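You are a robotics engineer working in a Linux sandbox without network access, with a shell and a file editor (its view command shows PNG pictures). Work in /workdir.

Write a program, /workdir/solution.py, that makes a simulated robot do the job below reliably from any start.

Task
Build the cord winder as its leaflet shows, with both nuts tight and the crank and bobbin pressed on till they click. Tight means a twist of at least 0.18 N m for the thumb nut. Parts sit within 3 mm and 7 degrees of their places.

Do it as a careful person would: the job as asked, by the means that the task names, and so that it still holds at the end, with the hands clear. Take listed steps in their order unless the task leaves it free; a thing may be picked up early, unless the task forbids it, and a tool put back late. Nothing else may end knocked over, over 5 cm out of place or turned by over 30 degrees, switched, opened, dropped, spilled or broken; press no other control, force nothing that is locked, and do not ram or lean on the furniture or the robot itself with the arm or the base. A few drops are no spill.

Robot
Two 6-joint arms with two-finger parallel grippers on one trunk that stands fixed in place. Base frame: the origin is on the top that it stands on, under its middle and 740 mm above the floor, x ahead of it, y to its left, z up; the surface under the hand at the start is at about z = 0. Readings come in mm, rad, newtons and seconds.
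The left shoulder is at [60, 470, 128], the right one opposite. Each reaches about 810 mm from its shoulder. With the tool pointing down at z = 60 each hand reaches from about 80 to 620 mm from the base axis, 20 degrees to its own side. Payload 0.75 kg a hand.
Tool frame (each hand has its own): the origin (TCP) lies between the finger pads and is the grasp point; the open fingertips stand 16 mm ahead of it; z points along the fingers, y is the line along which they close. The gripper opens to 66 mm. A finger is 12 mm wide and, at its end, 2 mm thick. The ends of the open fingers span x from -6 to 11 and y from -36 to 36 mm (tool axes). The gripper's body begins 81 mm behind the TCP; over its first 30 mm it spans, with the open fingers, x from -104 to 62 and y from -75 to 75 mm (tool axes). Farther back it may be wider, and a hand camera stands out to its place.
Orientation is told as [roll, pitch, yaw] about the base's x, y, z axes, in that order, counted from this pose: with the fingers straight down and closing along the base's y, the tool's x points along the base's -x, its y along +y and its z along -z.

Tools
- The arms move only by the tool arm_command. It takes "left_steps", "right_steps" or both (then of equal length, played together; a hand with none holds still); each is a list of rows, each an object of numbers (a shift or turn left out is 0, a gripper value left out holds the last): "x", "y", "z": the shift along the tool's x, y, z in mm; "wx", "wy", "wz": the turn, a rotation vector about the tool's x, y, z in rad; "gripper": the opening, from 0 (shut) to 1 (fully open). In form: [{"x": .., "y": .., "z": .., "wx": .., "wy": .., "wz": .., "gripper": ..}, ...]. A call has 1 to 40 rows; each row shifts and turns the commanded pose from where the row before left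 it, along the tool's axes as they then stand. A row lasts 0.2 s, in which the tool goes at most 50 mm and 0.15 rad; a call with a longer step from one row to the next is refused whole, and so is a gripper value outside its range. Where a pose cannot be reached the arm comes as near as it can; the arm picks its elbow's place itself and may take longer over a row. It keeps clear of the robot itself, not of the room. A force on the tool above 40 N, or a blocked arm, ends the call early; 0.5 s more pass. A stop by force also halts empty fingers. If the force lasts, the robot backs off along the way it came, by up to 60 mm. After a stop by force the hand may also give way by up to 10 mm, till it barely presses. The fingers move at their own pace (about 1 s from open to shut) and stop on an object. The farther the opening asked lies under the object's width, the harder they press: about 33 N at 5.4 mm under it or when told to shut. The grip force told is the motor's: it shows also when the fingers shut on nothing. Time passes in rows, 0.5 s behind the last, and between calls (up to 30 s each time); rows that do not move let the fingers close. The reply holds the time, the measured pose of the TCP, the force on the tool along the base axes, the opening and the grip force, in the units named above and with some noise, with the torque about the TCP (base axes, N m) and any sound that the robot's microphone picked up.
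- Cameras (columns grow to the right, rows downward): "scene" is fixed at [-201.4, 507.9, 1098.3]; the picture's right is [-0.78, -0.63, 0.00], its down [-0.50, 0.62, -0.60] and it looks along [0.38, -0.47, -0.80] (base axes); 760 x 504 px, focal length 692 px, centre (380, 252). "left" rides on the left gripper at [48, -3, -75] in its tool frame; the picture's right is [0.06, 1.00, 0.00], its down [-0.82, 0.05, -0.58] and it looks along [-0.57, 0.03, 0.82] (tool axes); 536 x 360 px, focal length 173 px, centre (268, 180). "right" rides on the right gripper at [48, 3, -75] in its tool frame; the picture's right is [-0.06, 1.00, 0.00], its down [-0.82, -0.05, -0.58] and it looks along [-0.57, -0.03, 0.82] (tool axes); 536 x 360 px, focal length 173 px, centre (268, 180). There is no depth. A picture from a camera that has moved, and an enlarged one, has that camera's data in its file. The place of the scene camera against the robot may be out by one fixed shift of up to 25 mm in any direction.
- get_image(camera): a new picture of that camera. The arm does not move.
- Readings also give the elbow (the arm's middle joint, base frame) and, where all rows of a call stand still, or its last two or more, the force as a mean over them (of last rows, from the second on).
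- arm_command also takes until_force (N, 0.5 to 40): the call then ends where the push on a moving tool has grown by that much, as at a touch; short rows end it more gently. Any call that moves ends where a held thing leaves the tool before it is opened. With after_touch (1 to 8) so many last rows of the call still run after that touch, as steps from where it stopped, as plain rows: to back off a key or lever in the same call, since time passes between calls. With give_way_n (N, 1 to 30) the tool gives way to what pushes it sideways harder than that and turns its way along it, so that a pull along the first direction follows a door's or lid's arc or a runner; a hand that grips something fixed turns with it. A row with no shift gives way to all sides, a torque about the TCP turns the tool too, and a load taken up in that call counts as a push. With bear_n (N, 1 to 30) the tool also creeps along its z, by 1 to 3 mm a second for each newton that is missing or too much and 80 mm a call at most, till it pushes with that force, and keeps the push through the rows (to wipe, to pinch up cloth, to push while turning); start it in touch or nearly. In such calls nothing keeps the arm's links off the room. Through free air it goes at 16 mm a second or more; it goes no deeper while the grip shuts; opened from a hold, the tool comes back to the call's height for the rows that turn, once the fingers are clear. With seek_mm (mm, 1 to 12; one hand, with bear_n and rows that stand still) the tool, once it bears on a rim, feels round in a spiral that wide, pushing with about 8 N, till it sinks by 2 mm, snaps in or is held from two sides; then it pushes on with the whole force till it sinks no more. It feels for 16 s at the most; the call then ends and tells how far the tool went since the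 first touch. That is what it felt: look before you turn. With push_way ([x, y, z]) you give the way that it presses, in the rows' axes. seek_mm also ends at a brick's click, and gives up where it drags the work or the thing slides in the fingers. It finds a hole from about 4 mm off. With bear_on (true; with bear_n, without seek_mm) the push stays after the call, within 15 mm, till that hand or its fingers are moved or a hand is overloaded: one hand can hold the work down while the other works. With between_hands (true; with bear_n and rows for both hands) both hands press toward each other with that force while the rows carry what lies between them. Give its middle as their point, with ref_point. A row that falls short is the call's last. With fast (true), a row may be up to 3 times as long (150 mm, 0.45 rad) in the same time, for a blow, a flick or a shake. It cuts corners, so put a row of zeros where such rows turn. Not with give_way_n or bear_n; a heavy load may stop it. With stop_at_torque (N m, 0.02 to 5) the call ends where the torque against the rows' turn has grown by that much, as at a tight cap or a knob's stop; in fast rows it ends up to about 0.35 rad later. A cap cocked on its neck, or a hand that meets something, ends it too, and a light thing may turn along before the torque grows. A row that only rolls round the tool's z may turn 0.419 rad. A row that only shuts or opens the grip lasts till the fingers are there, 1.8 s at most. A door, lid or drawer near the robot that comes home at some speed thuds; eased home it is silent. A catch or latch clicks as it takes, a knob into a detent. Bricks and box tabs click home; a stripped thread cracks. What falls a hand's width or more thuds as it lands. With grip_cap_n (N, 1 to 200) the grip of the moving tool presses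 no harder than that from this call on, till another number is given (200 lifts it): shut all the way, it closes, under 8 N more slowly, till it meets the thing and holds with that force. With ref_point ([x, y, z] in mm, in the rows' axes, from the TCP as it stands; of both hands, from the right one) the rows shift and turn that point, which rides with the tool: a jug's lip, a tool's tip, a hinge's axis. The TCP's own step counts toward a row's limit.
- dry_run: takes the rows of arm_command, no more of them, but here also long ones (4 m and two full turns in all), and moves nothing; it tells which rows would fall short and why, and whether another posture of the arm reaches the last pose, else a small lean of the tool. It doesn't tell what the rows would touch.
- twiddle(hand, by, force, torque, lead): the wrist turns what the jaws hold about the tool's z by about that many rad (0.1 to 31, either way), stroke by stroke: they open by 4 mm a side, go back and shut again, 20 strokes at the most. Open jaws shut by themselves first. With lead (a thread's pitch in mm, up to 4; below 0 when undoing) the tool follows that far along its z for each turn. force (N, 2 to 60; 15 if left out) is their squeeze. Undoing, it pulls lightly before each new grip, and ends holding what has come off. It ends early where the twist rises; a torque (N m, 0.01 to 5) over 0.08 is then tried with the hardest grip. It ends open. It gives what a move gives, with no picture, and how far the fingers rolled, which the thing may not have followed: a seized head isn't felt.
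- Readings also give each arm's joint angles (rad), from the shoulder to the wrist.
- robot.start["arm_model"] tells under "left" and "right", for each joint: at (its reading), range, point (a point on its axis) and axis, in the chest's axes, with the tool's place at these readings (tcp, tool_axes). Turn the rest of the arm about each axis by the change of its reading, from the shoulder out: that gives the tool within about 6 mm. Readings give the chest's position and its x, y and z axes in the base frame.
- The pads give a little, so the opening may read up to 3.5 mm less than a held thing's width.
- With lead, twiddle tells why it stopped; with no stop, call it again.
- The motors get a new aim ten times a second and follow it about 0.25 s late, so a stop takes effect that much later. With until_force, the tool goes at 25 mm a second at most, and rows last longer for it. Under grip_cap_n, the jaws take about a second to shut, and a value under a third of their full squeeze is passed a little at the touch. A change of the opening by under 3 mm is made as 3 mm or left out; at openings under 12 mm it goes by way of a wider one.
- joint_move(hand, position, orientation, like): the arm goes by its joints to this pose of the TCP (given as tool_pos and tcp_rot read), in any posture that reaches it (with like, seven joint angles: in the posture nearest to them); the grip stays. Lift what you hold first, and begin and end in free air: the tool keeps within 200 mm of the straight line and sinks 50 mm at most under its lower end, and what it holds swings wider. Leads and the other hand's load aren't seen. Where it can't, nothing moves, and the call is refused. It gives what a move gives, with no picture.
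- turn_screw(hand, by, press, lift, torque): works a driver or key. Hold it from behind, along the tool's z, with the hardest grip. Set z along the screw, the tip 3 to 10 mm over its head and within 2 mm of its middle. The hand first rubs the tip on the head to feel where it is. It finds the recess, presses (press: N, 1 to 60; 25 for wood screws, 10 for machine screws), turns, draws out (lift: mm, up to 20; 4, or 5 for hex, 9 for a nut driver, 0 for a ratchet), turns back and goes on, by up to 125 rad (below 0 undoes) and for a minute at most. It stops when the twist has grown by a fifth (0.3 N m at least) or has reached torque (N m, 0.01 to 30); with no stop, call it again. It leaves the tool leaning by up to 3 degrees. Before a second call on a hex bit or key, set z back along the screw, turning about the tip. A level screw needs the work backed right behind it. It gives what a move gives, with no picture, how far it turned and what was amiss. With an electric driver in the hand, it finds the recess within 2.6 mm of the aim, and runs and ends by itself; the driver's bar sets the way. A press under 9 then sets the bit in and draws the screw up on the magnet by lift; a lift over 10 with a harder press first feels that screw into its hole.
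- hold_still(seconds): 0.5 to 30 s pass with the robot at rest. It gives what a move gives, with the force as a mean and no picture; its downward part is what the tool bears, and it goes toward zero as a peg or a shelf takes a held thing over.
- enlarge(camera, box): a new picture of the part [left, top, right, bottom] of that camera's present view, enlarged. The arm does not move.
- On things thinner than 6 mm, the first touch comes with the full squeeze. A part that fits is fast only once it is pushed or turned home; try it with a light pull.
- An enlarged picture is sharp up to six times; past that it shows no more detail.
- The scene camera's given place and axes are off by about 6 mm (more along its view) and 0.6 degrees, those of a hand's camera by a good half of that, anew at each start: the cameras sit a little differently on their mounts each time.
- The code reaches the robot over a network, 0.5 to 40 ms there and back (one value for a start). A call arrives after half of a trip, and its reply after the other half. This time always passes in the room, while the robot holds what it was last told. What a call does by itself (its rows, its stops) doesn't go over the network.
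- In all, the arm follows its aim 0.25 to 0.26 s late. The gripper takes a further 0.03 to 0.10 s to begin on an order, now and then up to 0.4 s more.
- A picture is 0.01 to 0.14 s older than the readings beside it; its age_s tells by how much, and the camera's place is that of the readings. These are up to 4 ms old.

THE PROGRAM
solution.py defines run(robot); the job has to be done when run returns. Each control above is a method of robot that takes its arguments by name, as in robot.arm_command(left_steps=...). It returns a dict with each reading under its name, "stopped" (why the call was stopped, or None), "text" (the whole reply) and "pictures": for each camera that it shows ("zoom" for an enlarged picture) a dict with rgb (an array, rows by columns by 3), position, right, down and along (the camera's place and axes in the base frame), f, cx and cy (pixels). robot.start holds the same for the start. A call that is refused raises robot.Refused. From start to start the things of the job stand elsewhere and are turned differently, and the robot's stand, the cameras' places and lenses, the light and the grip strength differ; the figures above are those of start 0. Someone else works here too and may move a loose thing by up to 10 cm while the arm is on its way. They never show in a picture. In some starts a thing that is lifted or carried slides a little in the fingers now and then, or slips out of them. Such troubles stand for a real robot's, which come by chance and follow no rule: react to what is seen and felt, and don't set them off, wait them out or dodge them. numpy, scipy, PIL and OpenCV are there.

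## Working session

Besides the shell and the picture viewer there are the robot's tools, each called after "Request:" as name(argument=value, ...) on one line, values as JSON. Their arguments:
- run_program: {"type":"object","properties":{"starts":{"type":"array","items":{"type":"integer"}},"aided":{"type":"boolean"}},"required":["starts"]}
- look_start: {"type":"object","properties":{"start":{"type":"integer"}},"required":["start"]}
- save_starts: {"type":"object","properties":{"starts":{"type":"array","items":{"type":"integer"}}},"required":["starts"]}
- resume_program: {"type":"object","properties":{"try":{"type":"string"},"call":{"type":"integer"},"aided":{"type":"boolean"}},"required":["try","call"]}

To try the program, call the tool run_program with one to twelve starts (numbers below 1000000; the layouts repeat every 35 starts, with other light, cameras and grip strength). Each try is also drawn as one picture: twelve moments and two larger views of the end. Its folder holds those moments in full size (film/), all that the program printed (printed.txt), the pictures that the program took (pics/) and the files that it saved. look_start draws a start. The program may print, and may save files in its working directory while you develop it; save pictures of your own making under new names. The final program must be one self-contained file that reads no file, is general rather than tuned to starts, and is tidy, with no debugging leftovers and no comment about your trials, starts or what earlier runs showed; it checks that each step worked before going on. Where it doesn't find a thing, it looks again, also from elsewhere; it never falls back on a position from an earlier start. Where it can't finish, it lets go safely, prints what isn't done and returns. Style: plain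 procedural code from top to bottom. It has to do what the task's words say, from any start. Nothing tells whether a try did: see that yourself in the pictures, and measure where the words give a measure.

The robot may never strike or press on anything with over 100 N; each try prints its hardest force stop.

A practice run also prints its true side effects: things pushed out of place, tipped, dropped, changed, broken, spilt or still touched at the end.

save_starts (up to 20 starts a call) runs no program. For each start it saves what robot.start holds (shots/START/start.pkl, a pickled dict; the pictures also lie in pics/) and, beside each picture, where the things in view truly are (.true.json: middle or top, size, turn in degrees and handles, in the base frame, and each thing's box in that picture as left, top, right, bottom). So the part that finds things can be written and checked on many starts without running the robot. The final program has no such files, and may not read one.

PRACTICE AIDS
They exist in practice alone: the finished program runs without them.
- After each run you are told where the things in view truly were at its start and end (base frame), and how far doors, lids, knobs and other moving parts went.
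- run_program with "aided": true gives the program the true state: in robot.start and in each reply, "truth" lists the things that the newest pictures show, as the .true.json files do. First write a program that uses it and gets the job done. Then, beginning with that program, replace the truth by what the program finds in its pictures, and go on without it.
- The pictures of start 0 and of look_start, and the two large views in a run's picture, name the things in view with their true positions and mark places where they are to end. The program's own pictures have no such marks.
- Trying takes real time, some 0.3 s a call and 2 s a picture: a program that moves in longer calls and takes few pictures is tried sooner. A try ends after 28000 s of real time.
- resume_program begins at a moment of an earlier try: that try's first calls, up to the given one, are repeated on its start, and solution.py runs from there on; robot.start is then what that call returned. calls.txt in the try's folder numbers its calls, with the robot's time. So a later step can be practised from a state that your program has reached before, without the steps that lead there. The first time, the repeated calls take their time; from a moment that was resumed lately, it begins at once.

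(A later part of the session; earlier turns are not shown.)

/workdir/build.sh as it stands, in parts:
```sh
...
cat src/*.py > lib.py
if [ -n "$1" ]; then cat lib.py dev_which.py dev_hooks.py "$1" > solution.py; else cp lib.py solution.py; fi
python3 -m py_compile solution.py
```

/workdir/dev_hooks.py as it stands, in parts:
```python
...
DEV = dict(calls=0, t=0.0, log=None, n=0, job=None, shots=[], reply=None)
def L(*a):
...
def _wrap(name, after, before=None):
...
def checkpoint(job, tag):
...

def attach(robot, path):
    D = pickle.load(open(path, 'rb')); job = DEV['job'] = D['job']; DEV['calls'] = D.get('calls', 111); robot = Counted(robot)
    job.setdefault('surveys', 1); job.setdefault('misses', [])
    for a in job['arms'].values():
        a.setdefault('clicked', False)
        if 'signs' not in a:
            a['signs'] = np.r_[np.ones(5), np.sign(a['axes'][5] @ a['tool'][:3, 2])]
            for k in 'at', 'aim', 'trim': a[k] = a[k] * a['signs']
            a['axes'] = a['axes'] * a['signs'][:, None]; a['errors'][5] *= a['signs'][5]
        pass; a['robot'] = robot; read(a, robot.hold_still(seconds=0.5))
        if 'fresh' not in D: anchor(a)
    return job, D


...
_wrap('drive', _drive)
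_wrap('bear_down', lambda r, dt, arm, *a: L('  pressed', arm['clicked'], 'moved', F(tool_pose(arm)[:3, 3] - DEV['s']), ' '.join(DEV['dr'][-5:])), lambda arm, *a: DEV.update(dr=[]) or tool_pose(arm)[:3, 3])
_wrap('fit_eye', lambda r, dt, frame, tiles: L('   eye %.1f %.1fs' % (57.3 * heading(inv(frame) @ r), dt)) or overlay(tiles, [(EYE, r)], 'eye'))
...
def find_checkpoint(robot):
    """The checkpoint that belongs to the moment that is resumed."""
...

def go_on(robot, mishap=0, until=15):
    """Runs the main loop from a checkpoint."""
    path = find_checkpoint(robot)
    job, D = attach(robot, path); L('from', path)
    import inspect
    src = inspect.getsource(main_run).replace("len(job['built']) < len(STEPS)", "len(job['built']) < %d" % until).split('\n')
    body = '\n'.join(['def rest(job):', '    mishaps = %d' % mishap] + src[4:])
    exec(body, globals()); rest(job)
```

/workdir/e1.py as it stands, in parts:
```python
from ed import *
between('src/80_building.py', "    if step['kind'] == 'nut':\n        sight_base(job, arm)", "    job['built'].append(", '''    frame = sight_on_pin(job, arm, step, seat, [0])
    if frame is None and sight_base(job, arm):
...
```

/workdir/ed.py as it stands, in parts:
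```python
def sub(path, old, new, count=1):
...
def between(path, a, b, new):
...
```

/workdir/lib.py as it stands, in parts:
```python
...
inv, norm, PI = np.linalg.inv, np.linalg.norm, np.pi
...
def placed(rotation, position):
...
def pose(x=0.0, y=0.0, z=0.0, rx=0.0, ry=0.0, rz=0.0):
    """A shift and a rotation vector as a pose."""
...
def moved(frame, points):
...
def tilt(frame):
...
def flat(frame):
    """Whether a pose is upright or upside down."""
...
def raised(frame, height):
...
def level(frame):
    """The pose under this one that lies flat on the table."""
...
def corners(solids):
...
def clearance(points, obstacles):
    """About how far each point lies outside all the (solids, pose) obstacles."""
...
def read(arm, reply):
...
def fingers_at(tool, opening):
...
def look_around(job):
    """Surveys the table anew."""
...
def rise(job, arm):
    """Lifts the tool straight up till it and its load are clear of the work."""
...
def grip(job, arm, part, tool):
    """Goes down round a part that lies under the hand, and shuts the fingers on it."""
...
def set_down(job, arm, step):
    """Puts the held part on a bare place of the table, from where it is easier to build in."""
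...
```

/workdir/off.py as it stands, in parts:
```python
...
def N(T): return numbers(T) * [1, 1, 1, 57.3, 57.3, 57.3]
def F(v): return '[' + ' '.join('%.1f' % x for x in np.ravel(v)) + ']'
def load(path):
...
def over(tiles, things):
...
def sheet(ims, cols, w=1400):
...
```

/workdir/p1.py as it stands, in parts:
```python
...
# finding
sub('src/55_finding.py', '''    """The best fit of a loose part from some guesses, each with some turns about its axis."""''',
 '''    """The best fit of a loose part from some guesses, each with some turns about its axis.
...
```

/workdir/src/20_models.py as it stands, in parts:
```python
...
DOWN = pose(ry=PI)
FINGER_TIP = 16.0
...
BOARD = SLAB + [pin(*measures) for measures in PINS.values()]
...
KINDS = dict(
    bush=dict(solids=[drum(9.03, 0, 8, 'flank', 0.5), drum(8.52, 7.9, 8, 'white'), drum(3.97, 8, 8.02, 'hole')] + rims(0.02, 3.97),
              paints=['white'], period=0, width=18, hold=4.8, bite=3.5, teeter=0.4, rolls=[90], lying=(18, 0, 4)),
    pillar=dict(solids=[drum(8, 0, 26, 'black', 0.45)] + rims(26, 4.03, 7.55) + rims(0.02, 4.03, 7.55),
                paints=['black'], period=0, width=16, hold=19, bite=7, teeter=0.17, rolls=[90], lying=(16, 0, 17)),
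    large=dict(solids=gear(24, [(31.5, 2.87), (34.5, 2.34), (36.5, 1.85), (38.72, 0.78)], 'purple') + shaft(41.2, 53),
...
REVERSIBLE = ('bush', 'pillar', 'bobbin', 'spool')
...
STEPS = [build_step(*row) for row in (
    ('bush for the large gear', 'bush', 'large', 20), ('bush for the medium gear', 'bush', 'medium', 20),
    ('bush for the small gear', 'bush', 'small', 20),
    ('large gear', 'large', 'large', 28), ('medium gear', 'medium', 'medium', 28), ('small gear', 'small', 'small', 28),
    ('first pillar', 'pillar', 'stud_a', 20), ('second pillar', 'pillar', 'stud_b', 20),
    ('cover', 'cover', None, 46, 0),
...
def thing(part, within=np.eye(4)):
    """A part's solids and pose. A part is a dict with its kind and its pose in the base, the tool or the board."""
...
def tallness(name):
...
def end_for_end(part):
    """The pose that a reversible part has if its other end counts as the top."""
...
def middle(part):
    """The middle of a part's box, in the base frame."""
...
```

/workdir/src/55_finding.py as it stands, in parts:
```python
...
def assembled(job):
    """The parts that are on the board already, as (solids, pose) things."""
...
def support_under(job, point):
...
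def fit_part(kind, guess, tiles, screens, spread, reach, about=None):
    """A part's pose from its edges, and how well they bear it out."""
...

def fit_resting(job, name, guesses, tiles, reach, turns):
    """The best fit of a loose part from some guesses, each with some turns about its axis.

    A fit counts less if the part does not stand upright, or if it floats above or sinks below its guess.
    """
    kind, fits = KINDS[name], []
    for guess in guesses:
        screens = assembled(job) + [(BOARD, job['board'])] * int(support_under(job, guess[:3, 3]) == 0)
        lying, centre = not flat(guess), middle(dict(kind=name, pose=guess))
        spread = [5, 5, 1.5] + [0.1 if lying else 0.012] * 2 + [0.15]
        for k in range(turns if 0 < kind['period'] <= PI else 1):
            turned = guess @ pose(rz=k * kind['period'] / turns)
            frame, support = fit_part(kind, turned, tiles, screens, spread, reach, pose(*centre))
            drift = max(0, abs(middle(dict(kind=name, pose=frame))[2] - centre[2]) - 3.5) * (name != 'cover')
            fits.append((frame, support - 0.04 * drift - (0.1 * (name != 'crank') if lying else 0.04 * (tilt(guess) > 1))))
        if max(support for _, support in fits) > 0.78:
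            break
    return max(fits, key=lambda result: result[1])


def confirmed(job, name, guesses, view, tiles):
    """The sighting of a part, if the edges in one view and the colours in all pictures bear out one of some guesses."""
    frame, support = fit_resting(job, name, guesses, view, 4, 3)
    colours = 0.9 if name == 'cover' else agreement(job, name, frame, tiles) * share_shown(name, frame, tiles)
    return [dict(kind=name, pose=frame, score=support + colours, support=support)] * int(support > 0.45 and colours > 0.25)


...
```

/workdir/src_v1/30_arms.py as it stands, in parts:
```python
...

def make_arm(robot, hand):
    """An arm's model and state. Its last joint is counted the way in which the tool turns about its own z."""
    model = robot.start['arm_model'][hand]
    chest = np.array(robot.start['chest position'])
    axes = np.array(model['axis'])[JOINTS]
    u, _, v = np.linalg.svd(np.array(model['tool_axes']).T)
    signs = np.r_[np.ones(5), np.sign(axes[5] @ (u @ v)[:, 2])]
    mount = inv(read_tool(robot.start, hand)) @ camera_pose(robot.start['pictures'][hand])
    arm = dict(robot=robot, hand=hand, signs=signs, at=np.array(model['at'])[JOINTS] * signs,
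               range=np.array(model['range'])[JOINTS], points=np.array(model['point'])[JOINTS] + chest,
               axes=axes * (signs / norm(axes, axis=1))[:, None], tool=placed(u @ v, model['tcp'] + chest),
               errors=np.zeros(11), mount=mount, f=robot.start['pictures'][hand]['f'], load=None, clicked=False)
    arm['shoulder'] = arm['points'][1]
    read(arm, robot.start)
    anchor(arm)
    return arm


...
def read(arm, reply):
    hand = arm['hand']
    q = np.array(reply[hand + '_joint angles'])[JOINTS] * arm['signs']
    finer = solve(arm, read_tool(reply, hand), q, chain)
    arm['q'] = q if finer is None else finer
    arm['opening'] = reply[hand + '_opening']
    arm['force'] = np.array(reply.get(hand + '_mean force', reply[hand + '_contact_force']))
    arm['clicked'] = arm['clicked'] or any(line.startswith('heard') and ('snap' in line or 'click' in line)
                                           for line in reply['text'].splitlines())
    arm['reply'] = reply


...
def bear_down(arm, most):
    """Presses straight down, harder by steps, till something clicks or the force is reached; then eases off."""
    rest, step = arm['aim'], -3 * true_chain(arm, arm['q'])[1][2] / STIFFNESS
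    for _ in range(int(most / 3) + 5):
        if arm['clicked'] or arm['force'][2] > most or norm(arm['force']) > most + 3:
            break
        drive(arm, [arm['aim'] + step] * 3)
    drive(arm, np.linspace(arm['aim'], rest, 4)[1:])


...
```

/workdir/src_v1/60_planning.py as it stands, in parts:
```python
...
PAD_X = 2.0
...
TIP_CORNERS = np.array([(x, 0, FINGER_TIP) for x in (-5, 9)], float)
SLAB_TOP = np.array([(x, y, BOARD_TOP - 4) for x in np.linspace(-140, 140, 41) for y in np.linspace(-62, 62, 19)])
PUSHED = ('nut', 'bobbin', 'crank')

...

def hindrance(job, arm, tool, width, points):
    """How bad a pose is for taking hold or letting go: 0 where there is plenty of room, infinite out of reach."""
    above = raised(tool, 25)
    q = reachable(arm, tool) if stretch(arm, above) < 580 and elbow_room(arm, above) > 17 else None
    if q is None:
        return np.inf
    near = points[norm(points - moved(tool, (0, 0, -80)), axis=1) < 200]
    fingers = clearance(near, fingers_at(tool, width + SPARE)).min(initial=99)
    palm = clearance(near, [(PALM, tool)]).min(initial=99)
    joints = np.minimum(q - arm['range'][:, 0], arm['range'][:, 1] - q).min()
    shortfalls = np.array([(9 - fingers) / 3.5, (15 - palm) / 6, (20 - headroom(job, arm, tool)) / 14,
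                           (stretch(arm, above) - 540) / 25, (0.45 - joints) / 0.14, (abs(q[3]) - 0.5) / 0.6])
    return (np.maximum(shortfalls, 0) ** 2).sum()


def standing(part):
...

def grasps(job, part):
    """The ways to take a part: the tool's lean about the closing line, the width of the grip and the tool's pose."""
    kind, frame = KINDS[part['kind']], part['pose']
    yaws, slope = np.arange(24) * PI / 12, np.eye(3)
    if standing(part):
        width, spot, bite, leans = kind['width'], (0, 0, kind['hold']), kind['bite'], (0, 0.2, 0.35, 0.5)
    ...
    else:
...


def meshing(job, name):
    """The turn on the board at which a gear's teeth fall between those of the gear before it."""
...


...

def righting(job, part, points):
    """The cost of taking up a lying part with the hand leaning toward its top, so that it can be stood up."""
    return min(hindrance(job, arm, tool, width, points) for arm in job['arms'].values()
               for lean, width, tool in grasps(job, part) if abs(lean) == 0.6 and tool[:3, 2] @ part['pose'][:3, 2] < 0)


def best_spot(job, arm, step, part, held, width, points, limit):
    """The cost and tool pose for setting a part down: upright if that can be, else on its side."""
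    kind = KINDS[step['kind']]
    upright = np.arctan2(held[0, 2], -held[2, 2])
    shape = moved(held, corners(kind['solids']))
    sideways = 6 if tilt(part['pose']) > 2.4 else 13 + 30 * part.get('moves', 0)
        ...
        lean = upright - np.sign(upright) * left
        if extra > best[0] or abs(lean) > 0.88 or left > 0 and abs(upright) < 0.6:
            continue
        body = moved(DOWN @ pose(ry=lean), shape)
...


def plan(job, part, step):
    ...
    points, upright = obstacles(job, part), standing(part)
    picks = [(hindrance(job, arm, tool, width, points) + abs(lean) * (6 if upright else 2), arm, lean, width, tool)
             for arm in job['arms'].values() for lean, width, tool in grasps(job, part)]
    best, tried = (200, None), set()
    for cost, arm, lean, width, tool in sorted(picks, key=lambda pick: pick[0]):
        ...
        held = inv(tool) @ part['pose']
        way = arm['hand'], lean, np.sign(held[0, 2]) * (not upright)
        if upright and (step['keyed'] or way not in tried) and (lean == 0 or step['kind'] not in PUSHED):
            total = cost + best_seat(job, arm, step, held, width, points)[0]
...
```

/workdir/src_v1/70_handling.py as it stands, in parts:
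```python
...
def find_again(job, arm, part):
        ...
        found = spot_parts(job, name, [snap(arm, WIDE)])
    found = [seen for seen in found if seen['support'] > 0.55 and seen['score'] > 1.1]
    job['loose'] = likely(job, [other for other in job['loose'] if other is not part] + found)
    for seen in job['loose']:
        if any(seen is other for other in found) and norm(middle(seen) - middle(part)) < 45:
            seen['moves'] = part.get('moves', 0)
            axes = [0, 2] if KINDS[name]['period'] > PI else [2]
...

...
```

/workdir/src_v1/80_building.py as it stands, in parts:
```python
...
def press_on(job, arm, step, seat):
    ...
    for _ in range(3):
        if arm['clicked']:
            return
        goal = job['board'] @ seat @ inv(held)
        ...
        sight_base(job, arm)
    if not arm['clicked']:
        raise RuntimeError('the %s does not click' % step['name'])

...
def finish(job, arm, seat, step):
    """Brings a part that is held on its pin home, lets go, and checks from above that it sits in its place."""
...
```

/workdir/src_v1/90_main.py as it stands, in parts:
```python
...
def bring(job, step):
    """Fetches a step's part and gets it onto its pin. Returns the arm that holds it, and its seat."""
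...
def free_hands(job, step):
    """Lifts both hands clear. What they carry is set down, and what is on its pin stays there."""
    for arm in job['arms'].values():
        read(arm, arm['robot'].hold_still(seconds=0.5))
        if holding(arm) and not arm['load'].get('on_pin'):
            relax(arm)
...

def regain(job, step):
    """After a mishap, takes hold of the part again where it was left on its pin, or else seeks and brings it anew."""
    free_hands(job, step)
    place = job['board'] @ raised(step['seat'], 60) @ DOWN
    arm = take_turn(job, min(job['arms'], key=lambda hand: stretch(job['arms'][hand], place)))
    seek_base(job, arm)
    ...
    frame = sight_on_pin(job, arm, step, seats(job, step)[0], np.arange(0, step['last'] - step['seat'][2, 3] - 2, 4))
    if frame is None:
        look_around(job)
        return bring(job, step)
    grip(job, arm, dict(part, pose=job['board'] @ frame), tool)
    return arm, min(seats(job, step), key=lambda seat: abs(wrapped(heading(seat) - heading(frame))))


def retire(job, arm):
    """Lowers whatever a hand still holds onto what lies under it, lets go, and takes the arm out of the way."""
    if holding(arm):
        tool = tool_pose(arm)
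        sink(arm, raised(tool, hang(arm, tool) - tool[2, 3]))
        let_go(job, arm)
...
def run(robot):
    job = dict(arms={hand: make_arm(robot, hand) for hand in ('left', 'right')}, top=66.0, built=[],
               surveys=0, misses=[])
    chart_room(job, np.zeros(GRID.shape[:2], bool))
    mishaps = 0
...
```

```bash
cd /workdir && cat > p2.py <<'E'
from ed import *
between('src/55_finding.py', 'def fit_resting', 'def confirmed', '''def fit_resting(job, name, guesses, tiles, reach, turns):
    """The best fit of a loose part from some guesses, each with some turns about its axis.

    A fit counts less if it floats above or sinks below its guess, or if the part is not upright. Only a nut
    counts more upside down, since its collar then adds edges that a fit would not find by chance.
    """
    kind, fits = KINDS[name], []
    for guess in guesses:
        screens = assembled(job) + [(BOARD, job['board'])] * int(support_under(job, guess[:3, 3]) == 0)
        centre = middle(dict(kind=name, pose=guess))
        if flat(guess):
            leeway, bias = 0.012, (0.1 if name == 'nut' else -0.08) * (tilt(guess) > 1)
        else:
            leeway, bias = 0.1, -0.1 * (name != 'crank')
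        for k in range(turns if 0 < kind['period'] <= PI else 1):
            turned = guess @ pose(rz=k * kind['period'] / turns)
            frame, support = fit_part(kind, turned, tiles, screens, (5, 5, 1.5, leeway, leeway, 0.15), reach, pose(*centre))
            drift = max(0, abs(middle(dict(kind=name, pose=frame))[2] - centre[2]) - 3.5) * (name != 'cover')
            fits.append((frame, support + bias - 0.04 * drift))
        if max(support for _, support in fits) > 0.78:
            break
    return max(fits, key=lambda result: result[1])


''')
# planning
sub('src/60_planning.py', "PUSHED = ('nut', 'bobbin', 'crank')", "# These are screwed or pressed on, for which the hand has to point straight down.\nFASTENED = ('nut', 'bobbin', 'crank')")
sub('src/60_planning.py', "not in PUSHED", "not in FASTENED")
sub('src/60_planning.py', '''def hindrance(job, arm, tool, width, points):
    """How bad a pose is for taking hold or letting go: 0 where there is plenty of room, infinite out of reach."""''',
'''def hindrance(job, arm, tool, width, points, care=1.0):
    """How bad a pose is for taking hold or letting go: 0 where there is plenty of room, infinite out of reach.

    care tells how much the room round the fingers matters.
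    """''')
sub('src/60_planning.py', "np.array([(9 - fingers) / 3.5,", "np.array([care * (9 - fingers) / 3.5,")
between('src/60_planning.py', 'def grasps', 'def meshing', '''def holds(part):
    """Where a part can be held: the width, the point in the part's frame, the fingertips' reach past it, and the hand's yaws and leans."""
    name, frame = part['kind'], part['pose']
    kind, all_round, steep = KINDS[name], np.arange(24) * PI / 12, (0, 0.3, 0.45, 0.6, 0.75, 0.87)
    if standing(part):
        return [(kind['width'], (0, 0, kind['hold']), kind['bite'], (0, PI) if kind['period'] > PI else all_round, (0, 0.2, 0.35, 0.5))]
    width, x, z = kind['lying']
    if tilt(frame) > PI - 0.15:
        return [(width, (x, 0, tallness(name) - z if name in REVERSIBLE else z), 6, all_round, steep)]
    along = np.arctan2(frame[1, 2], frame[0, 2]) + np.array([0, PI])
    by_its_ends = (tallness(name), (0, 0, tallness(name) / 2), 6, along + PI / 2, steep[:3])
    return [(width, (x, 0, z), 6, along, steep)] + [by_its_ends] * (kind['period'] == 0)


def grasps(job, part):
    """The ways to take a part: the tool's lean about the closing line, the width of the grip and the tool's pose."""
    frame, upright = part['pose'], standing(part)
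    shape = moved(frame, corners(KINDS[part['kind']]['solids']))
    slope = (frame if tilt(frame) > 0.08 else level(frame))[:3, :3] if upright else np.eye(3)
    floor = 0.8 if upright else max(0.8, shape[:, 2].min() + 1)
    for width, spot, bite, yaws, leans in holds(part):
        tips = np.vstack([TIP_CORNERS + (0, side * width / 2, 0) for side in (1, -1)])
        for lean in sorted({side * lean for lean in leans for side in (1, -1)}):
            for yaw in yaws:
                tool = pose(rz=yaw) @ DOWN @ pose(ry=lean) @ pose(x=-PAD_X * (part['kind'] != 'nut'), z=bite - FINGER_TIP)
                tool = raised(tool, upright * max(0, -bite - 0.5 - moved(tool, tips)[:, 2].min()))
                tool = placed(slope, moved(frame, spot)) @ tool
                tool = raised(tool, max(0, floor - moved(tool, tips)[:, 2].min()))
                if upright or flat(frame) or clearance(shape, fingers_at(tool, width + 4)).min() > 0:
                    yield lean, width, tool


''')
between('src/60_planning.py', 'def righting', 'def best_spot', '''def righting(job, part, points):
    """The cost of taking up a lying part with the hand leaning toward its top, so that it can be stood up."""
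    return min([hindrance(job, arm, tool, width, points) for lean, width, tool in grasps(job, part)
                if abs(lean) == 0.6 and tool[:3, 2] @ part['pose'][:3, 2] < -0.2 for arm in job['arms'].values()], default=50)


''')
sub('src/60_planning.py', '''    upright = np.arctan2(held[0, 2], -held[2, 2])
''', '''    upright = np.arctan2(held[0, 2], -held[2, 2]) if abs(held[1, 2]) < 0.7 else PI / 2
''')
sub('src/60_planning.py', '''        if extra > best[0] or abs(lean) > 0.88 or left > 0 and abs(upright) < 0.6:
''', '''        if extra > best[0] or abs(lean) > 0.88 or left > 0 and abs(upright) < 0.6:
''')
sub('src/60_planning.py', '''    picks = [(hindrance(job, arm, tool, width, points) + abs(lean) * (6 if upright else 2), arm, lean, width, tool)
             for arm in job['arms'].values() for lean, width, tool in grasps(job, part)]
''', '''    picks = [(hindrance(job, arm, tool, width, points, 1 if upright else 2) + abs(lean) * (6 if upright else 2), arm, lean, width, tool)
             for lean, width, tool in grasps(job, part) for arm in job['arms'].values()]
''')
sub('src/60_planning.py', "way = arm['hand'], lean, np.sign(held[0, 2]) * (not upright)", "way = arm['hand'], lean, width, np.sign(held[0, 2].round(1)) * (not upright)")
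# handling
sub('src/70_handling.py', '''    found = [seen for seen in found if seen['support'] > 0.55 and seen['score'] > 1.1]
''', '''    found = [seen for seen in found if seen['support'] > 0.55 and seen['score'] > 1.1]
    for seen in found:
        if name in REVERSIBLE and seen['pose'][:3, 2] @ part['pose'][:3, 2] < -0.5:
            seen['pose'] = end_for_end(seen)
''')
E
python3 p2.py && ./build.sh && grep -n "teeter" src/60_planning.py
```

```text
132:    for extra, left in (0, 0), (1, kind['teeter']), (sideways, PI / 2):
```

```bash
cd /workdir && cat > p3.py <<'E'
from ed import *
sub('src/30_arms.py', '''def make_arm(robot, hand):
    """An arm's model and state. Its last joint is counted the way in which the tool turns about its own z."""''',
'''def make_arm(robot, hand, clicks):
    """An arm's model and state. Its last joint is counted the way in which the tool turns about its own z.

    clicks is the list in which both arms note the clicks that they hear.
    """''')
sub('src/30_arms.py', "load=None, clicked=False)", "load=None, clicks=clicks)")
sub('src/30_arms.py', '''    arm['clicked'] = arm['clicked'] or any(line.startswith('heard') and ('snap' in line or 'click' in line)
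                                           for line in reply['text'].splitlines())
''', '''    arm['clicks'] += [line for line in reply['text'].splitlines() if line.startswith('heard') and ('snap' in line or 'click' in line)]
''')
sub('src/30_arms.py', "if arm['clicked'] or", "if arm['clicks'] or")
sub('src/80_building.py', "        if arm['clicked']:\n", "        if arm['clicks']:\n")
sub('src/80_building.py', '''    if not arm['clicked']:
        raise RuntimeError('the %s does not click' % step['name'])''', '''    if not arm['clicks']:
        job['upturned'] = step['kind'] in REVERSIBLE
        raise RuntimeError('the %s does not click' % step['name'])''')
sub('src/90_main.py', '''def regain(job, step):
    """After a mishap, takes hold of the part again where it was left on its pin, or else seeks and brings it anew."""''',
'''def regain(job, step):
    """After a mishap, takes hold of the part again where it was left on its pin, or else seeks and brings it anew.

    A bobbin that would not click is upside down: it is taken off, and brought anew the other way up.
    """''')
sub('src/90_main.py', '''    if frame is None:
        look_around(job)
        return bring(job, step)
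    grip(job, arm, dict(part, pose=job['board'] @ frame), tool)
''', '''    if frame is None:
        job['upturned'] = False
        look_around(job)
        return bring(job, step)
    grip(job, arm, dict(part, pose=job['board'] @ frame), tool)
    if job['upturned']:
        job['upturned'] = False
        rise(job, arm)
        set_down(job, arm, step)
        job['loose'][-1].update(pose=end_for_end(job['loose'][-1]), moves=0)
        return bring(job, step)
''')
sub('src/90_main.py', '''    job = dict(arms={hand: make_arm(robot, hand) for hand in ('left', 'right')}, top=66.0, built=[],
               surveys=0, misses=[])
''', '''    clicks = []
    job = dict(arms={hand: make_arm(robot, hand, clicks) for hand in ('left', 'right')}, top=66.0, built=[],
               surveys=0, misses=[], upturned=False)
''')
sub('src/90_main.py', '''            for arm in job['arms'].values():
                arm['clicked'] = False
''', '''            clicks.clear()
''')
sub('dev_hooks.py', "        a.setdefault('clicked', False)\n", "        a['clicks'] = CLICKS\n")
sub('dev_hooks.py', "job.setdefault('misses', [])\n", "job.setdefault('misses', []); job.setdefault('upturned', False)\n")
sub('dev_hooks.py', "def attach(", "CLICKS = []\ndef attach(")
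sub('dev_hooks.py', "L('  pressed', arm['clicked']", "L('  pressed', bool(arm['clicks'])")
between('dev_hooks.py', 'def go_on', None, '''def go_on(robot, mishap=0, steps=1, **state):
    """Runs the main loop from a checkpoint."""
    path = find_checkpoint(robot)
    job, D = attach(robot, path); L('from', path); job.update(state); DEV['limit'] = robot.start['t'] + 1500
    until = min(15, len(job['built']) + steps)
    while len(job['built']) < until and mishap < 6:
        step = STEPS[len(job['built'])]
        try: finish(job, *(regain if mishap else bring)(job, step), step)
        except Exception as e: L('mishap', repr(e)); mishap += 1
        else: mishap = 0; CLICKS.clear()
''')
E
python3 p3.py && grep -n clicked src/* sim.py t35.py dev_*.py; grep -n "make_arm" *.py | grep -v -E '^(lib|solution|p3)' | cut -c1-140
cat > exp.py <<'E'


NM = {'white bush': 'bush', 'large gear': 'large', 'medium gear': 'medium', 'small gear': 'small', 'black pillar': 'pillar', 'cord spool': 'spool', 'cord guide': 'guide', 'thumb nut': 'nut', 'crank': 'crank', 'empty bobbin': 'bobbin', 'gear cover': 'cover'}
def _truth(name, near):
    T = DEV.get('truth') or []
    T = T.get('things', T) if isinstance(T, dict) else T
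    return ['%s tilt %s' % (t.get('centre'), t.get('tilt')) for t in T if NM.get(t['name']) == name and norm(np.array(t['centre'])[:2] - near[:2]) < 90]
_wrap('find_again', lambda r, dt, job, arm, part: L('   truth', _truth(part['kind'], middle(part)), 'seen tilt %.0f' % (57.3 * tilt((r or part)['pose']))))


def run(robot):
    path = find_checkpoint(robot)
    n = len(pickle.load(open(path, 'rb'))['job']['built'])
    go_on(robot, 1, 1, upturned=(n == 11))
E
./build.sh exp.py
```

```text
dv.py:11:    r=types.SimpleNamespace(start=D['start']); return D,{h:make_arm(r,h) for h in('left','right')}
```

Request:
resume_program(try="035_start15", call=697, aided=true)

```text
start 15: the program ran to its end; ended at 1307 s after 266 calls; force stops 0; side effects: none; picture: runs/037_start15/film.png
truly, at the start (base frame, mm): winder base middle [321.0, -130.0, 33.0], turned -90.0 degrees; white bush middle [406.0, -107.0, 4.0], turned -95.0 degrees; white bush middle [223.0, -305.0, 4.0], turned -165.0 degrees; white bush middle [378.0, -319.0, 4.0], turned 62.0 degrees; large gear middle [153.0, -106.0, 27.0], turned 65.0 degrees; medium gear middle [446.0, 98.0, 9.0], turned 26.0 degrees; small gear middle [372.0, 89.0, 28.0], turned -41.0 degrees; black pillar middle [576.0, -430.0, 13.0], turned -130.0 degrees; black pillar middle [308.0, -316.0, 13.0], turned -179.0 degrees; gear cover middle [461.0, -112.0, 15.0], turned -89.0 degrees; cord spool middle [406.0, -504.0, 25.0], turned 134.0 degrees; cord guide middle [235.0, 76.0, 28.0], turned 157.0 degrees; thumb nut middle [317.0, -448.0, 7.0], turned 139.0 degrees; thumb nut middle [237.0, -463.0, 7.0], turned -155.0 degrees; crank middle [186.0, 128.0, 10.0], turned -97.0 degrees; empty bobbin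 middle [478.0, -325.0, 15.0], turned 59.0 degrees
truly, at the end (base frame, mm): winder base middle [318.0, -129.0, 33.0], turned -90.0 degrees; large gear middle [318.0, -67.0, 55.0], turned 15.0 degrees; medium gear middle [317.0, -124.0, 37.0], turned 90.0 degrees; small gear middle [318.0, -161.0, 56.0], turned 164.0 degrees; black pillar middle [317.0, -201.0, 33.0], turned -131.0 degrees; black pillar middle [317.0, -12.0, 33.0], turned 103.0 degrees; gear cover middle [318.0, -107.0, 49.0], turned -90.0 degrees; cord spool middle [406.0, -504.0, 25.0], turned 134.0 degrees; cord guide middle [235.0, 76.0, 28.0], turned 157.0 degrees; thumb nut middle [321.0, -396.0, 7.0], turned -154.0 degrees; thumb nut middle [317.0, -11.0, 58.0], turned -93.0 degrees; empty bobbin middle [478.0, -325.0, 15.0], turned 59.0 degrees; pink peg bar middle [286.0, 328.0, 13.0], turned -87.0 degrees; cover rest middle [461.0, -115.0, 6.0], turned -89.0 degrees; teal peg bar middle [236.0, 324.0, 13.0], turned -89.0 degrees; pink peg bar middle [336.0, 324.0, 13.0], turned -92.0 degrees
```

```bash
cd /workdir && grep -v -E 'poise|  dip|regrip|  tw' runs/037_start15/log.txt | cut -c1-190 | head -40
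```

```text
699/990 from /workdir/runs/035_start15/ck_697.pkl
699/990 checkpoint 699
713/1006   seek [328.6 -128.3 -89.8]
719/1014   base True 0.84/0.62 d [-0.6 -0.6 -0.0]
721/1015  on_pin None sup 0.16 d [-1.1 -0.8 -0.9 0.3 -0.4 0.2]
770/1063 stock 19s spool[416.8 -501.0]1.72 bobbin[487.5 -321.3]1.70 nut[330.5 -393.8]1.68* crank[191.2 130.4]1.63* nut[246.7 -461.3]1.61 guide[240.6 78.5]1.50
770/1063 choose first thumb nut [246.7 -461.3 5.9] score 1.61 right lean -0 direct 5s
774/1097  find ('[0.6 -0.0 -0.1]', 'sup 0.67 score 1.57')
774/1097    truth ['[237.0, -463.0, 7.0] tilt 0'] seen tilt 0
782/1109   shut to 24.3 force 33.1
786/1114   load sup 0.70 d [-0.2 0.0 0.5 -0.1 0.2 0.3] held [1.1 0.0 19.4] open 24.3
792/1122   base True 0.82/0.48 d [-0.1 0.4 0.0]
794/1124   load sup 0.72 d [0.0 0.0 -0.0 0.3 -0.1 0.0] held [1.1 0.0 19.4] open 24.3
796/1125   pin sup 0.52 d [-0.4 0.3 0.0 -0.0 -0.0 -0.0]
800/1130   load sup 0.72 d [-0.0 0.0 0.0 0.2 -0.0 0.0] held [1.0 0.0 19.4] open 24.3
809/1147   load sup 0.72 d [0.0 0.1 -0.0 0.5 -0.1 -0.0] held [0.9 0.0 19.4] open 24.3
809/1147   entered nut right off [-0.1 0.2] tilt 0.2
817/1157   shut to 24.3 force 32.5
827/1169   shut to 24.7 force 32.9
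837/1181   shut to 24.3 force 33.2
847/1194   shut to 24.3 force 32.7
859/1208   shut to 24.3 force 32.5
893/1241   shut to 24.7 force 33.2
927/1274   shut to 24.3 force 32.9
948/1296   shut to 24.7 force 33.1
950/1298   screwed 0.28833333333333333 31 39
956/1304  on_pin None sup 0.67 d [-3.3 0.4 -0.6 -0.1 -0.5 -1.9]
961/1305   base True 0.85/0.58 0.49/0.14 0.47/0.21 0.47/0.27 0.85/0.58 0.53/0.15 0.42/0.19 0.73/0.23 0.50/0.13 0.53/0.14 0.55/0.22 0.55/0.26 0.85/0.57 0.85/0.58 0.79/0.41 0.56/0.26 0.63/0.09
963/1307  on_pin [-0.4 0.4 -1.5 -0.1 -0.1 -0.8] sup 0.70 d [-0.5 -0.2 -1.5 0.1 -0.1 -0.8]
963/1307 DONE first thumb nut cpu 31
963/1307 checkpoint 963
```

Request:
resume_program(try="036_start3", call=733, aided=true)

```text
start 3: the program ran to its end; ended at 1668 s after 326 calls; force stops 0; side effects: none; picture: runs/038_start3/film.png
truly, at the start (base frame, mm): winder base middle [332.0, -133.0, 33.0], turned -86.0 degrees; white bush middle [184.0, -142.0, 4.0], turned -87.0 degrees; white bush middle [184.0, -384.0, 4.0], turned 97.0 degrees; white bush middle [140.0, -98.0, 4.0], turned -83.0 degrees; large gear middle [140.0, 166.0, 27.0], turned -26.0 degrees; medium gear middle [273.0, 207.0, 9.0], turned -27.0 degrees; small gear middle [162.0, -31.0, 28.0], turned -75.0 degrees; black pillar middle [225.0, -319.0, 13.0], turned 12.0 degrees; black pillar middle [299.0, -344.0, 13.0], turned 164.0 degrees; gear cover middle [460.0, -109.0, 15.0], turned -86.0 degrees; cord spool middle [359.0, -321.0, 25.0], turned -91.0 degrees; cord guide middle [218.0, -66.0, 28.0], turned 147.0 degrees; thumb nut middle [519.0, -361.0, 7.0], turned -52.0 degrees; thumb nut middle [449.0, -420.0, 7.0], turned -97.0 degrees; crank middle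 [341.0, 130.0, 10.0], turned 148.0 degrees; empty bobbin middle [253.0, -405.0, 15.0], turned -15.0 degrees
truly, at the end (base frame, mm): winder base middle [332.0, -133.0, 33.0], turned -86.0 degrees; large gear middle [327.0, -70.0, 55.0], turned -101.0 degrees; medium gear middle [331.0, -128.0, 37.0], turned 68.0 degrees; small gear middle [334.0, -164.0, 56.0], turned 130.0 degrees; black pillar middle [225.0, -319.0, 13.0], turned 12.0 degrees; black pillar middle [299.0, -344.0, 13.0], turned 164.0 degrees; gear cover middle [460.0, -109.0, 15.0], turned -86.0 degrees; cord spool middle [359.0, -321.0, 25.0], turned -91.0 degrees; cord guide middle [218.0, -66.0, 28.0], turned 147.0 degrees; thumb nut middle [449.0, -420.0, 7.0], turned -97.0 degrees; crank middle [341.0, 130.0, 10.0], turned 148.0 degrees; empty bobbin middle [253.0, -405.0, 15.0], turned -15.0 degrees; cover rest middle [460.0, -112.0, 6.0], turned -86.0 degrees; pink peg bar middle [286.0, 328.0, 13.0], turned -87.0 degrees; teal peg bar middle [236.0, 324.0, 13.0], turned -89.0 degrees; pink peg bar middle [336.0, 324.0, 13.0], turned -92.0 degrees
```

```bash
cd /workdir && grep -v -E 'poise|  dip|regrip|  tw|base' runs/038_start3/log.txt | cut -c1-170 | head -70
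```

```text
735/1150 from /workdir/runs/036_start3/ck_733.pkl
735/1150 checkpoint 735
749/1164   seek [328.7 -136.3 -86.3]
757/1172  on_pin None sup 0.27 d [0.3 -0.1 -1.1 -0.5 -0.9 -2.1]
794/1207 stock 25s nut[515.3 -364.8]1.72 nut[444.4 -423.2]1.68 bobbin[249.0 -408.2]1.67 cover[457.2 -112.6]1.63 crank[339.4 126.9]1.63* spool[355.7 -324.6]1.61 pillar[221
794/1207 choose small gear [98.0 10.5 9.3] score 1.44 left lean 50 relay 2s
797/1244  find ('[-1.1 -4.5 3.5]', 'sup 0.56 score 1.47')
797/1244    truth ['[100.0, 12.0, 11.0] tilt 106'] seen tilt 107
799/1246    >> arm_command left hand out of reach, approached as far as the arm can: row 1 (row 1: the arm would meet the robot's body; short by 7.0 mm and 0.017 rad)
802/1248    >> arm_command left hand out of reach, approached as far as the arm can: row 1 (row 1: the arm would meet the robot's body; short by 31.0 mm and 0.017 rad)
803/1249    >> arm_command left hand out of reach, approached as far as the arm can: row 1 (row 1: the arm would meet the robot's body; short by 31.0 mm and 0.017 rad)
804/1249    >> arm_command left hand out of reach, approached as far as the arm can: row 1 (row 1: the arm would meet the robot's body; short by 33.0 mm and 0.017 rad)
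805/1250    >> arm_command left hand out of reach, approached as far as the arm can: row 1 (row 1: the arm would meet the robot's body; short by 29.0 mm and 0.017 rad)
806/1251    >> arm_command left hand out of reach, approached as far as the arm can: row 1 (row 1: the arm would meet the robot's body; short by 31.0 mm and 0.017 rad)
807/1252    >> arm_command left hand out of reach, approached as far as the arm can: row 1 (row 1: the arm would meet the robot's body; short by 30.0 mm and 0.017 rad)
808/1252    >> arm_command left hand out of reach, approached as far as the arm can: row 1 (row 1: the arm would meet the robot's body; short by 30.0 mm and 0.017 rad)
809/1253    >> arm_command left hand out of reach, approached as far as the arm can: row 1 (row 1: the arm would meet the robot's body; short by 30.0 mm and 0.017 rad)
810/1254    >> arm_command left hand out of reach, approached as far as the arm can: row 1 (row 1: the arm would meet the robot's body; short by 5.0 mm and 0.017 rad)
811/1255   shut to 0.0 force 22.3
811/1255 !! grip the fingers have missed the small
811/1255 mishap RuntimeError('the fingers have missed the small')
811/1255 checkpoint 811
827/1280   seek [328.6 -136.4 -86.5]
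835/1287  on_pin None sup 0.26 d [0.3 -0.3 -1.5 -1.4 -0.5 -0.7]
878/1328 stock 23s cover[457.7 -112.2]1.65 nut[444.9 -423.3]1.64 nut[515.9 -364.8]1.64 crank[339.1 127.4]1.62* spool[355.5 -324.1]1.61 bobbin[249.3 -407.6]1.60 guide[215.
878/1328 choose small gear [97.2 9.9 9.8] score 1.54 right lean -0 relay 1s
882/1367  find ('[0.7 0.1 -0.1]', 'sup 0.63 score 1.58')
882/1367    truth ['[100.0, 12.0, 11.0] tilt 106'] seen tilt 107
889/1380    >> arm_command right hand out of reach, approached as far as the arm can: row 1 (row 1: the arm would meet the robot's body; short by 5.0 mm and 0.017 rad)
890/1381   shut to 6.4 force 30.5
894/1387   load sup 0.80 d [0.3 -0.3 -0.0 1.4 -1.2 0.2] held [39.3 -0.0 6.6] open 6.4
897/1396   load sup 0.77 d [0.1 0.0 -0.1 -0.1 -0.1 0.0] held [39.3 -0.0 6.7] open 6.4
911/1418  set down [335.5 -458.5 16.7]
911/1418 choose small gear [359.4 -445.0 16.6] score 1.50 right lean 34 relay 2s
914/1426  find None
914/1426    truth ['[365.0, -438.0, 11.0] tilt 106'] seen tilt 90
914/1426 choose small gear [360.1 -441.2 10.8] score 1.51 right lean 43 relay 2s
918/1439  find ('[-0.5 0.1 0.2]', 'sup 0.63 score 1.49')
918/1439    truth ['[365.0, -438.0, 11.0] tilt 106'] seen tilt 107
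922/1446 !! grip the small is not between the fingers
922/1446 mishap RuntimeError('the small is not between the fingers')
922/1446 checkpoint 922
938/1469   seek [328.5 -136.1 -86.3]
946/1476  on_pin None sup 0.27 d [-0.0 0.0 -0.7 0.0 0.0 -3.3]
983/1516 stock 23s bobbin[248.9 -408.4]1.72 crank[338.5 127.4]1.69* cover[457.3 -112.3]1.66 nut[515.5 -365.2]1.63 nut[444.2 -422.3]1.62 spool[355.1 -325.1]1.59 pillar[294
983/1516 choose small gear [361.9 -443.0 10.2] score 1.49 right lean 43 relay 2s
987/1556  find ('[-0.7 0.4 0.8]', 'sup 0.63 score 1.49')
987/1556    truth ['[366.0, -439.0, 11.0] tilt 106'] seen tilt 106
997/1574   shut to 6.6 force 31.3
1001/1580   load sup 0.66 d [0.1 0.2 -0.1 -0.1 -0.5 -0.1] held [-30.0 -0.1 27.3] open 6.6
1005/1594   load sup 0.69 d [-0.1 -0.1 0.3 -0.3 0.1 0.1] held [-29.8 -0.0 27.2] open 6.6
1018/1613  set down [195.1 -154.7 0.0]
1018/1613 choose small gear [195.1 -154.7 27.5] score 1.50 right lean -0 direct 1s
1021/1622  find ('[-1.5 -2.1 -0.1]', 'sup 0.76 score 1.61')
1021/1622    truth ['[196.0, -154.0, 28.0] tilt 0'] seen tilt 0
1028/1634   shut to 16.7 force 31.3
1032/1639   load sup 0.78 d [0.2 0.0 -0.5 -0.0 0.0 -0.1] held [2.4 -0.2 26.2] open 16.7
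1040/1646   load sup 0.78 d [0.0 -0.1 0.2 0.1 0.0 -0.2] held [2.5 -0.2 26.0] open 16.7
1042/1648   pin sup 0.51 d [-0.4 -0.1 0.0 0.0 -0.0 -0.0]
1046/1653   load sup 0.80 d [-0.0 0.1 -0.3 -0.2 0.0 0.1] held [2.3 -0.2 26.3] open 16.7
1052/1660   load sup 0.78 d [0.0 -0.0 0.1 0.1 0.0 -0.0] held [2.4 -0.2 26.2] open 16.7
1052/1660   entered small right off [0.0 0.4] tilt 0.6
1053/1661   lowered to 0.0 calls 1 force [1.6 2.9 3.4]
1059/1668  on_pin [-0.4 -0.3 1.0 0.1 -0.1 -0.0] sup 0.79 d [0.3 -0.3 1.0 0.1 0.1 -0.0]
1059/1668 DONE small gear cpu 99
1059/1668 checkpoint 1059
```

Request:
resume_program(try="037_start15", call=963, aided=true)

```text
start 15: the program ran to its end; ended at 1770 s after 324 calls; force stops 0; side effects: none; picture: runs/039_start15/film.png
truly, at the start (base frame, mm): winder base middle [321.0, -130.0, 33.0], turned -90.0 degrees; white bush middle [406.0, -107.0, 4.0], turned -95.0 degrees; white bush middle [223.0, -305.0, 4.0], turned -165.0 degrees; white bush middle [378.0, -319.0, 4.0], turned 62.0 degrees; large gear middle [153.0, -106.0, 27.0], turned 65.0 degrees; medium gear middle [446.0, 98.0, 9.0], turned 26.0 degrees; small gear middle [372.0, 89.0, 28.0], turned -41.0 degrees; black pillar middle [576.0, -430.0, 13.0], turned -130.0 degrees; black pillar middle [308.0, -316.0, 13.0], turned -179.0 degrees; gear cover middle [461.0, -112.0, 15.0], turned -89.0 degrees; cord spool middle [406.0, -504.0, 25.0], turned 134.0 degrees; cord guide middle [235.0, 76.0, 28.0], turned 157.0 degrees; thumb nut middle [317.0, -448.0, 7.0], turned 139.0 degrees; thumb nut middle [237.0, -463.0, 7.0], turned -155.0 degrees; crank middle [186.0, 128.0, 10.0], turned -97.0 degrees; empty bobbin middle [478.0, -325.0,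 15.0], turned 59.0 degrees
truly, at the end (base frame, mm): winder base middle [315.0, -130.0, 33.0], turned -91.0 degrees; white bush middle [314.0, -162.0, 24.0], turned -19.0 degrees; large gear middle [316.0, -67.0, 55.0], turned 14.0 degrees; medium gear middle [315.0, -125.0, 37.0], turned 89.0 degrees; small gear middle [314.0, -162.0, 56.0], turned 163.0 degrees; black pillar middle [313.0, -202.0, 33.0], turned -133.0 degrees; black pillar middle [317.0, -13.0, 33.0], turned 101.0 degrees; gear cover middle [316.0, -108.0, 49.0], turned -91.0 degrees; cord spool middle [406.0, -504.0, 25.0], turned 134.0 degrees; cord guide middle [235.0, 76.0, 28.0], turned 157.0 degrees; thumb nut middle [313.0, -202.0, 58.0], turned -37.0 degrees; thumb nut middle [317.0, -12.0, 58.0], turned -94.0 degrees; crank middle [186.0, 128.0, 10.0], turned -97.0 degrees; empty bobbin middle [478.0, -325.0, 15.0], turned 59.0 degrees; pink peg bar middle [286.0, 328.0, 13.0], turned -87.0 degrees; cover rest middle [461.0, -115.0, 6.0], turned -89.0 degrees
```

```bash
cd /workdir && grep -v -E 'poise|  dip|regrip|  tw|base|shut to 24' runs/039_start15/log.txt | cut -c1-150 | head -50; grep -c 'out of reach' runs/03[3-6]*/log.txt | grep -v ':0'; cat > t41.py <<'E'
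from off import *
ims=[]
for f in '038_start3/err_922_0','038_start3/err_922_1':
    job,t=load('runs/%s.pkl'%f)
    ims+=over(t[:1],[thing(p) for p in job['loose'] if p['kind']=='small'])
    print(F(N(t[0]['tool'])), F(t[0]['q']), t[0]['opening'])
sheet(ims,2,1100)
E
python3 t41.py
```

```text
965/1309 from /workdir/runs/037_start15/ck_963.pkl
965/1309 checkpoint 965
979/1327   seek [325.8 -127.3 -89.4]
987/1338  on_pin None sup 0.22 d [-2.2 1.0 3.5 -0.4 -1.2 -0.9]
1031/1387 stock 31s bobbin[486.9 -321.7]1.72 crank[189.8 132.2]1.68* nut[330.0 -393.7]1.66* spool[415.9 -500.7]1.65 guide[240.8 80.1]1.56
1031/1387 choose second thumb nut [330.0 -393.7 6.0] score 1.66 right lean 50 relay 6s
1035/1430  find ('[0.2 1.1 -0.5]', 'sup 0.80 score 1.50')
1035/1430    truth ['[321.0, -396.0, 7.0] tilt 180'] seen tilt 179
1048/1451   load sup 0.69 d [-0.1 0.2 0.0 0.1 -0.3 0.2] held [-0.8 0.1 9.2] open 24.7
1051/1469   load sup 0.69 d [0.0 -0.0 0.0 -0.0 -0.1 0.0] held [-0.7 0.2 9.2] open 24.7
1065/1490  set down [120.2 -174.3 12.6]
1065/1490 choose second thumb nut [126.7 -174.2 12.6] score 1.50 right lean 34 relay 9s
1068/1506  find ('[-0.4 -7.3 -1.2]', 'sup 0.61 score 1.56')
1068/1506    truth ['[119.0, -183.0, 13.0] tilt 90'] seen tilt 90
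1080/1524   load sup 0.69 d [0.1 -0.0 0.8 -0.1 -0.3 -0.1] held [-6.8 0.0 14.3] open 24.3
1083/1536   load sup 0.70 d [-0.0 -0.0 0.1 0.1 0.0 0.0] held [-6.7 0.0 14.2] open 24.3
1095/1554  set down [161.3 -153.5 0.0]
1095/1554 choose second thumb nut [161.3 -153.5 6.5] score 1.50 right lean -0 direct 1s
1098/1561  find ('[-0.7 1.3 -1.1]', 'sup 0.68 score 1.60')
1098/1561    truth ['[152.0, -155.0, 7.0] tilt 0'] seen tilt 0
1109/1578   load sup 0.72 d [-0.0 0.0 0.1 -0.0 -0.2 0.0] held [0.9 -0.0 20.0] open 24.3
1118/1590   load sup 0.70 d [-0.0 0.0 0.0 0.2 0.0 -0.0] held [0.9 -0.0 20.0] open 24.3
1120/1591   pin sup 0.52 d [-0.2 -0.2 0.0 0.0 -0.0 -0.0]
1124/1596   load sup 0.69 d [0.0 -0.1 -0.3 0.2 -0.0 0.0] held [0.9 0.0 20.3] open 24.3
1132/1610   load sup 0.70 d [-0.0 0.1 -0.1 0.7 -0.1 0.0] held [1.0 0.0 20.3] open 24.3
1132/1610   entered nut right off [-0.9 -0.7] tilt 0.5
1274/1760   screwed 0.30000000000000004 32 32
1280/1766  on_pin None sup 0.15 d [0.1 0.0 0.7 -0.4 0.4 0.3]
1287/1770  on_pin [-0.1 -0.4 -1.0 -0.0 0.2 -1.7] sup 0.71 d [0.1 0.4 -1.0 0.0 -0.2 -1.7]
1287/1770 DONE second thumb nut cpu 70
1287/1770 checkpoint 1287
runs/036_start17/log.txt:8
runs/036_start19/log.txt:2
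[371.7 -432.2 107.3 153.1 41.4 -60.5] [0.2 0.4 1.6 -0.2 1.8 2.9] 65.9
[371.3 -434.8 25.7 153.0 41.3 -60.3] [0.2 0.5 1.7 -0.2 1.6 2.9] 23.2
```

View /workdir/pics/a.jpg

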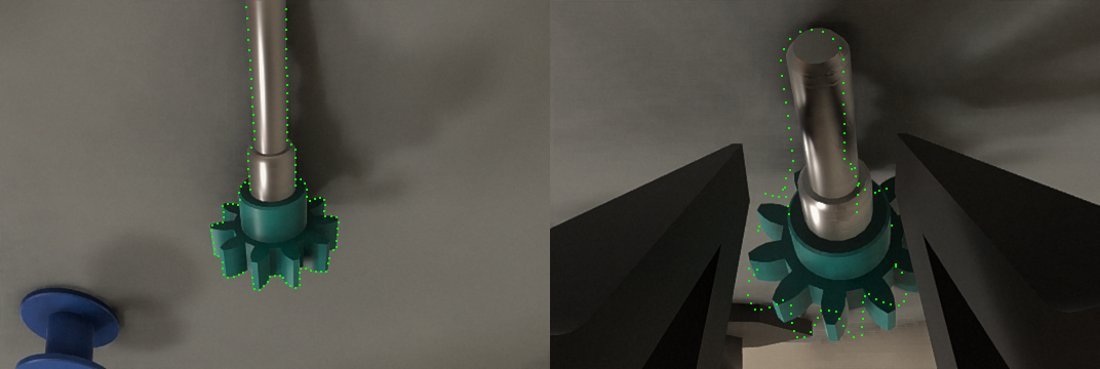

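```bash
cd /workdir && cat dev_which.py | head -20; python3 - <<'E'
import glob,re,numpy as np
v=[]
for f in glob.glob('runs/03[3-9]_*/log.txt'):
    L=open(f).read().split('\n')
    for a,b in zip(L,L[1:]):
        if 'dip left' in a and 'shut to' in b:
            x=float(re.search(r'left (\S+)',a).group(1)); v.append(x)
            if abs(x)>2.5: print(f,a[:60],b[:40])
print(len(v),np.percentile(v,[0,1,50,99,100]))
E
```

```text
STARTS={0: [287.9, 8.6, 214.6, 321.1, -430.4, 241.6], 1: [396.4, 469.6, 276.4, 257.6, -378.2, 281.6], 2: [288.5, 8.3, 214.6, 350.0, -276.4, 262.9], 3: [397.0, 470.7, 279.6, 348.8, -396.5, 284.9], 4: [395.9, 469.4, 203.7, 320.6, -306.5, 344.7], 5: [288.4, 9.8, 213.8, 383.7, -285.0, 248.5], 6: [347.7, 59.6, 213.7, 291.3, -199.7, 277.0], 7: [395.9, 470.8, 203.8, 342.3, -335.2, 309.6], 8: [396.5, 469.5, 251.3, 352.3, -370.2, 256.8], 9: [395.3, 469.2, 203.0, 316.9, -394.4, 311.7], 10: [395.5, 470.5, 203.5, 286.1, -304.2, 318.8], 11: [395.2, 470.7, 203.2, 300.5, -291.0, 325.0], 12: [395.4, 469.4, 203.4, 288.6, -389.3, 311.1], 13: [288.6, -1.2, 214.0, 335.5, -419.3, 338.7], 14: [288.5, -4.1, 217.7, 275.2, -315.5, 337.5], 15: [395.7, 469.5, 203.5, 265.1, -324.0, 341.9], 16: [396.9, 469.4, 286.6, 355.4, -453.6, 292.3], 17: [344.2, 76.0, 214.3, 310.2, -280.8, 276.1], 18: [395.0, 469.0, 203.1, 285.4, -403.7, 345.4], 19: [397.2, 470.8, 286.9, 303.9, -413.9, 293.1]}
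def which(robot):
    v=np.array(robot.start["left_tool_pos"]+robot.start["right_tool_pos"]); return min(STARTS,key=lambda s:np.abs(v-STARTS[s]).sum())
runs/033_start1/log.txt 425/610   dip left -2.6 calls 2 force [-1.6 7.1 0.6] off [0. 426/611   shut to 14.7 force 32.7
runs/033_start1/log.txt 618/875   dip left -2.8 calls 3 force [-2.1 8.2 1.3] off [0. 619/876   shut to 24.8 force 33.2
runs/035_start11/log.txt 885/1187   dip left -2.9 calls 2 force [1.0 2.0 1.8] off [-0 886/1188   shut to 24.4 force 32.9
runs/036_start17/log.txt 468/690   dip left 4.8 calls 2 force [2.2 6.7 -1.1] off [2.7 469/691   shut to 16.6 force 31.9
runs/038_start3/log.txt 810/1254   dip left 93.5 calls 1 force [0.2 3.1 0.6] off [-5 811/1255   shut to 0.0 force 22.3
runs/038_start3/log.txt 889/1380   dip left 7.7 calls 1 force [1.1 -0.6 1.0] off [-1 890/1381   shut to 6.4 force 30.5
runs/036_start4/log.txt 328/470   dip left 3.5 calls 2 force [0.3 0.3 1.5] off [0.2  329/471   shut to 16.8 force 32.1
runs/033_start6/log.txt 354/488   dip left 3.2 calls 1 force [-0.9 1.7 2.4] off [0.4 355/490   shut to 17.1 force 33.5
runs/033_start6/log.txt 715/1009   dip left -3.1 calls 2 force [-7.5 -8.0 1.0] off [ 716/1010   shut to 38.9 force 33.1
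runs/037_start15/log.txt 892/1240   dip left -3.1 calls 3 force [-4.9 -7.9 -0.4] off  893/1241   shut to 24.7 force 33.2
runs/036_start18/log.txt 874/1381   dip left -4.2 calls 2 force [-9.6 -10.1 1.0] off  875/1382   shut to 14.8 force 33.0
runs/036_start19/log.txt 1471/2212   dip left -2.8 calls 3 force [-1.2 8.0 2.2] off [ 1472/2213   shut to 24.2 force 32.8
runs/036_start2/log.txt 1153/1798   dip left -3.6 calls 2 force [-5.9 -8.1 1.0] off  1154/1800   shut to 39.1 force 30.8
runs/036_start2/log.txt 1249/1937   dip left -2.6 calls 2 force [-4.5 -5.9 0.6] off  1250/1938   shut to 39.1 force 30.6
514 [-4.2   -2.8   -0.2    1.887 93.5  ]
```

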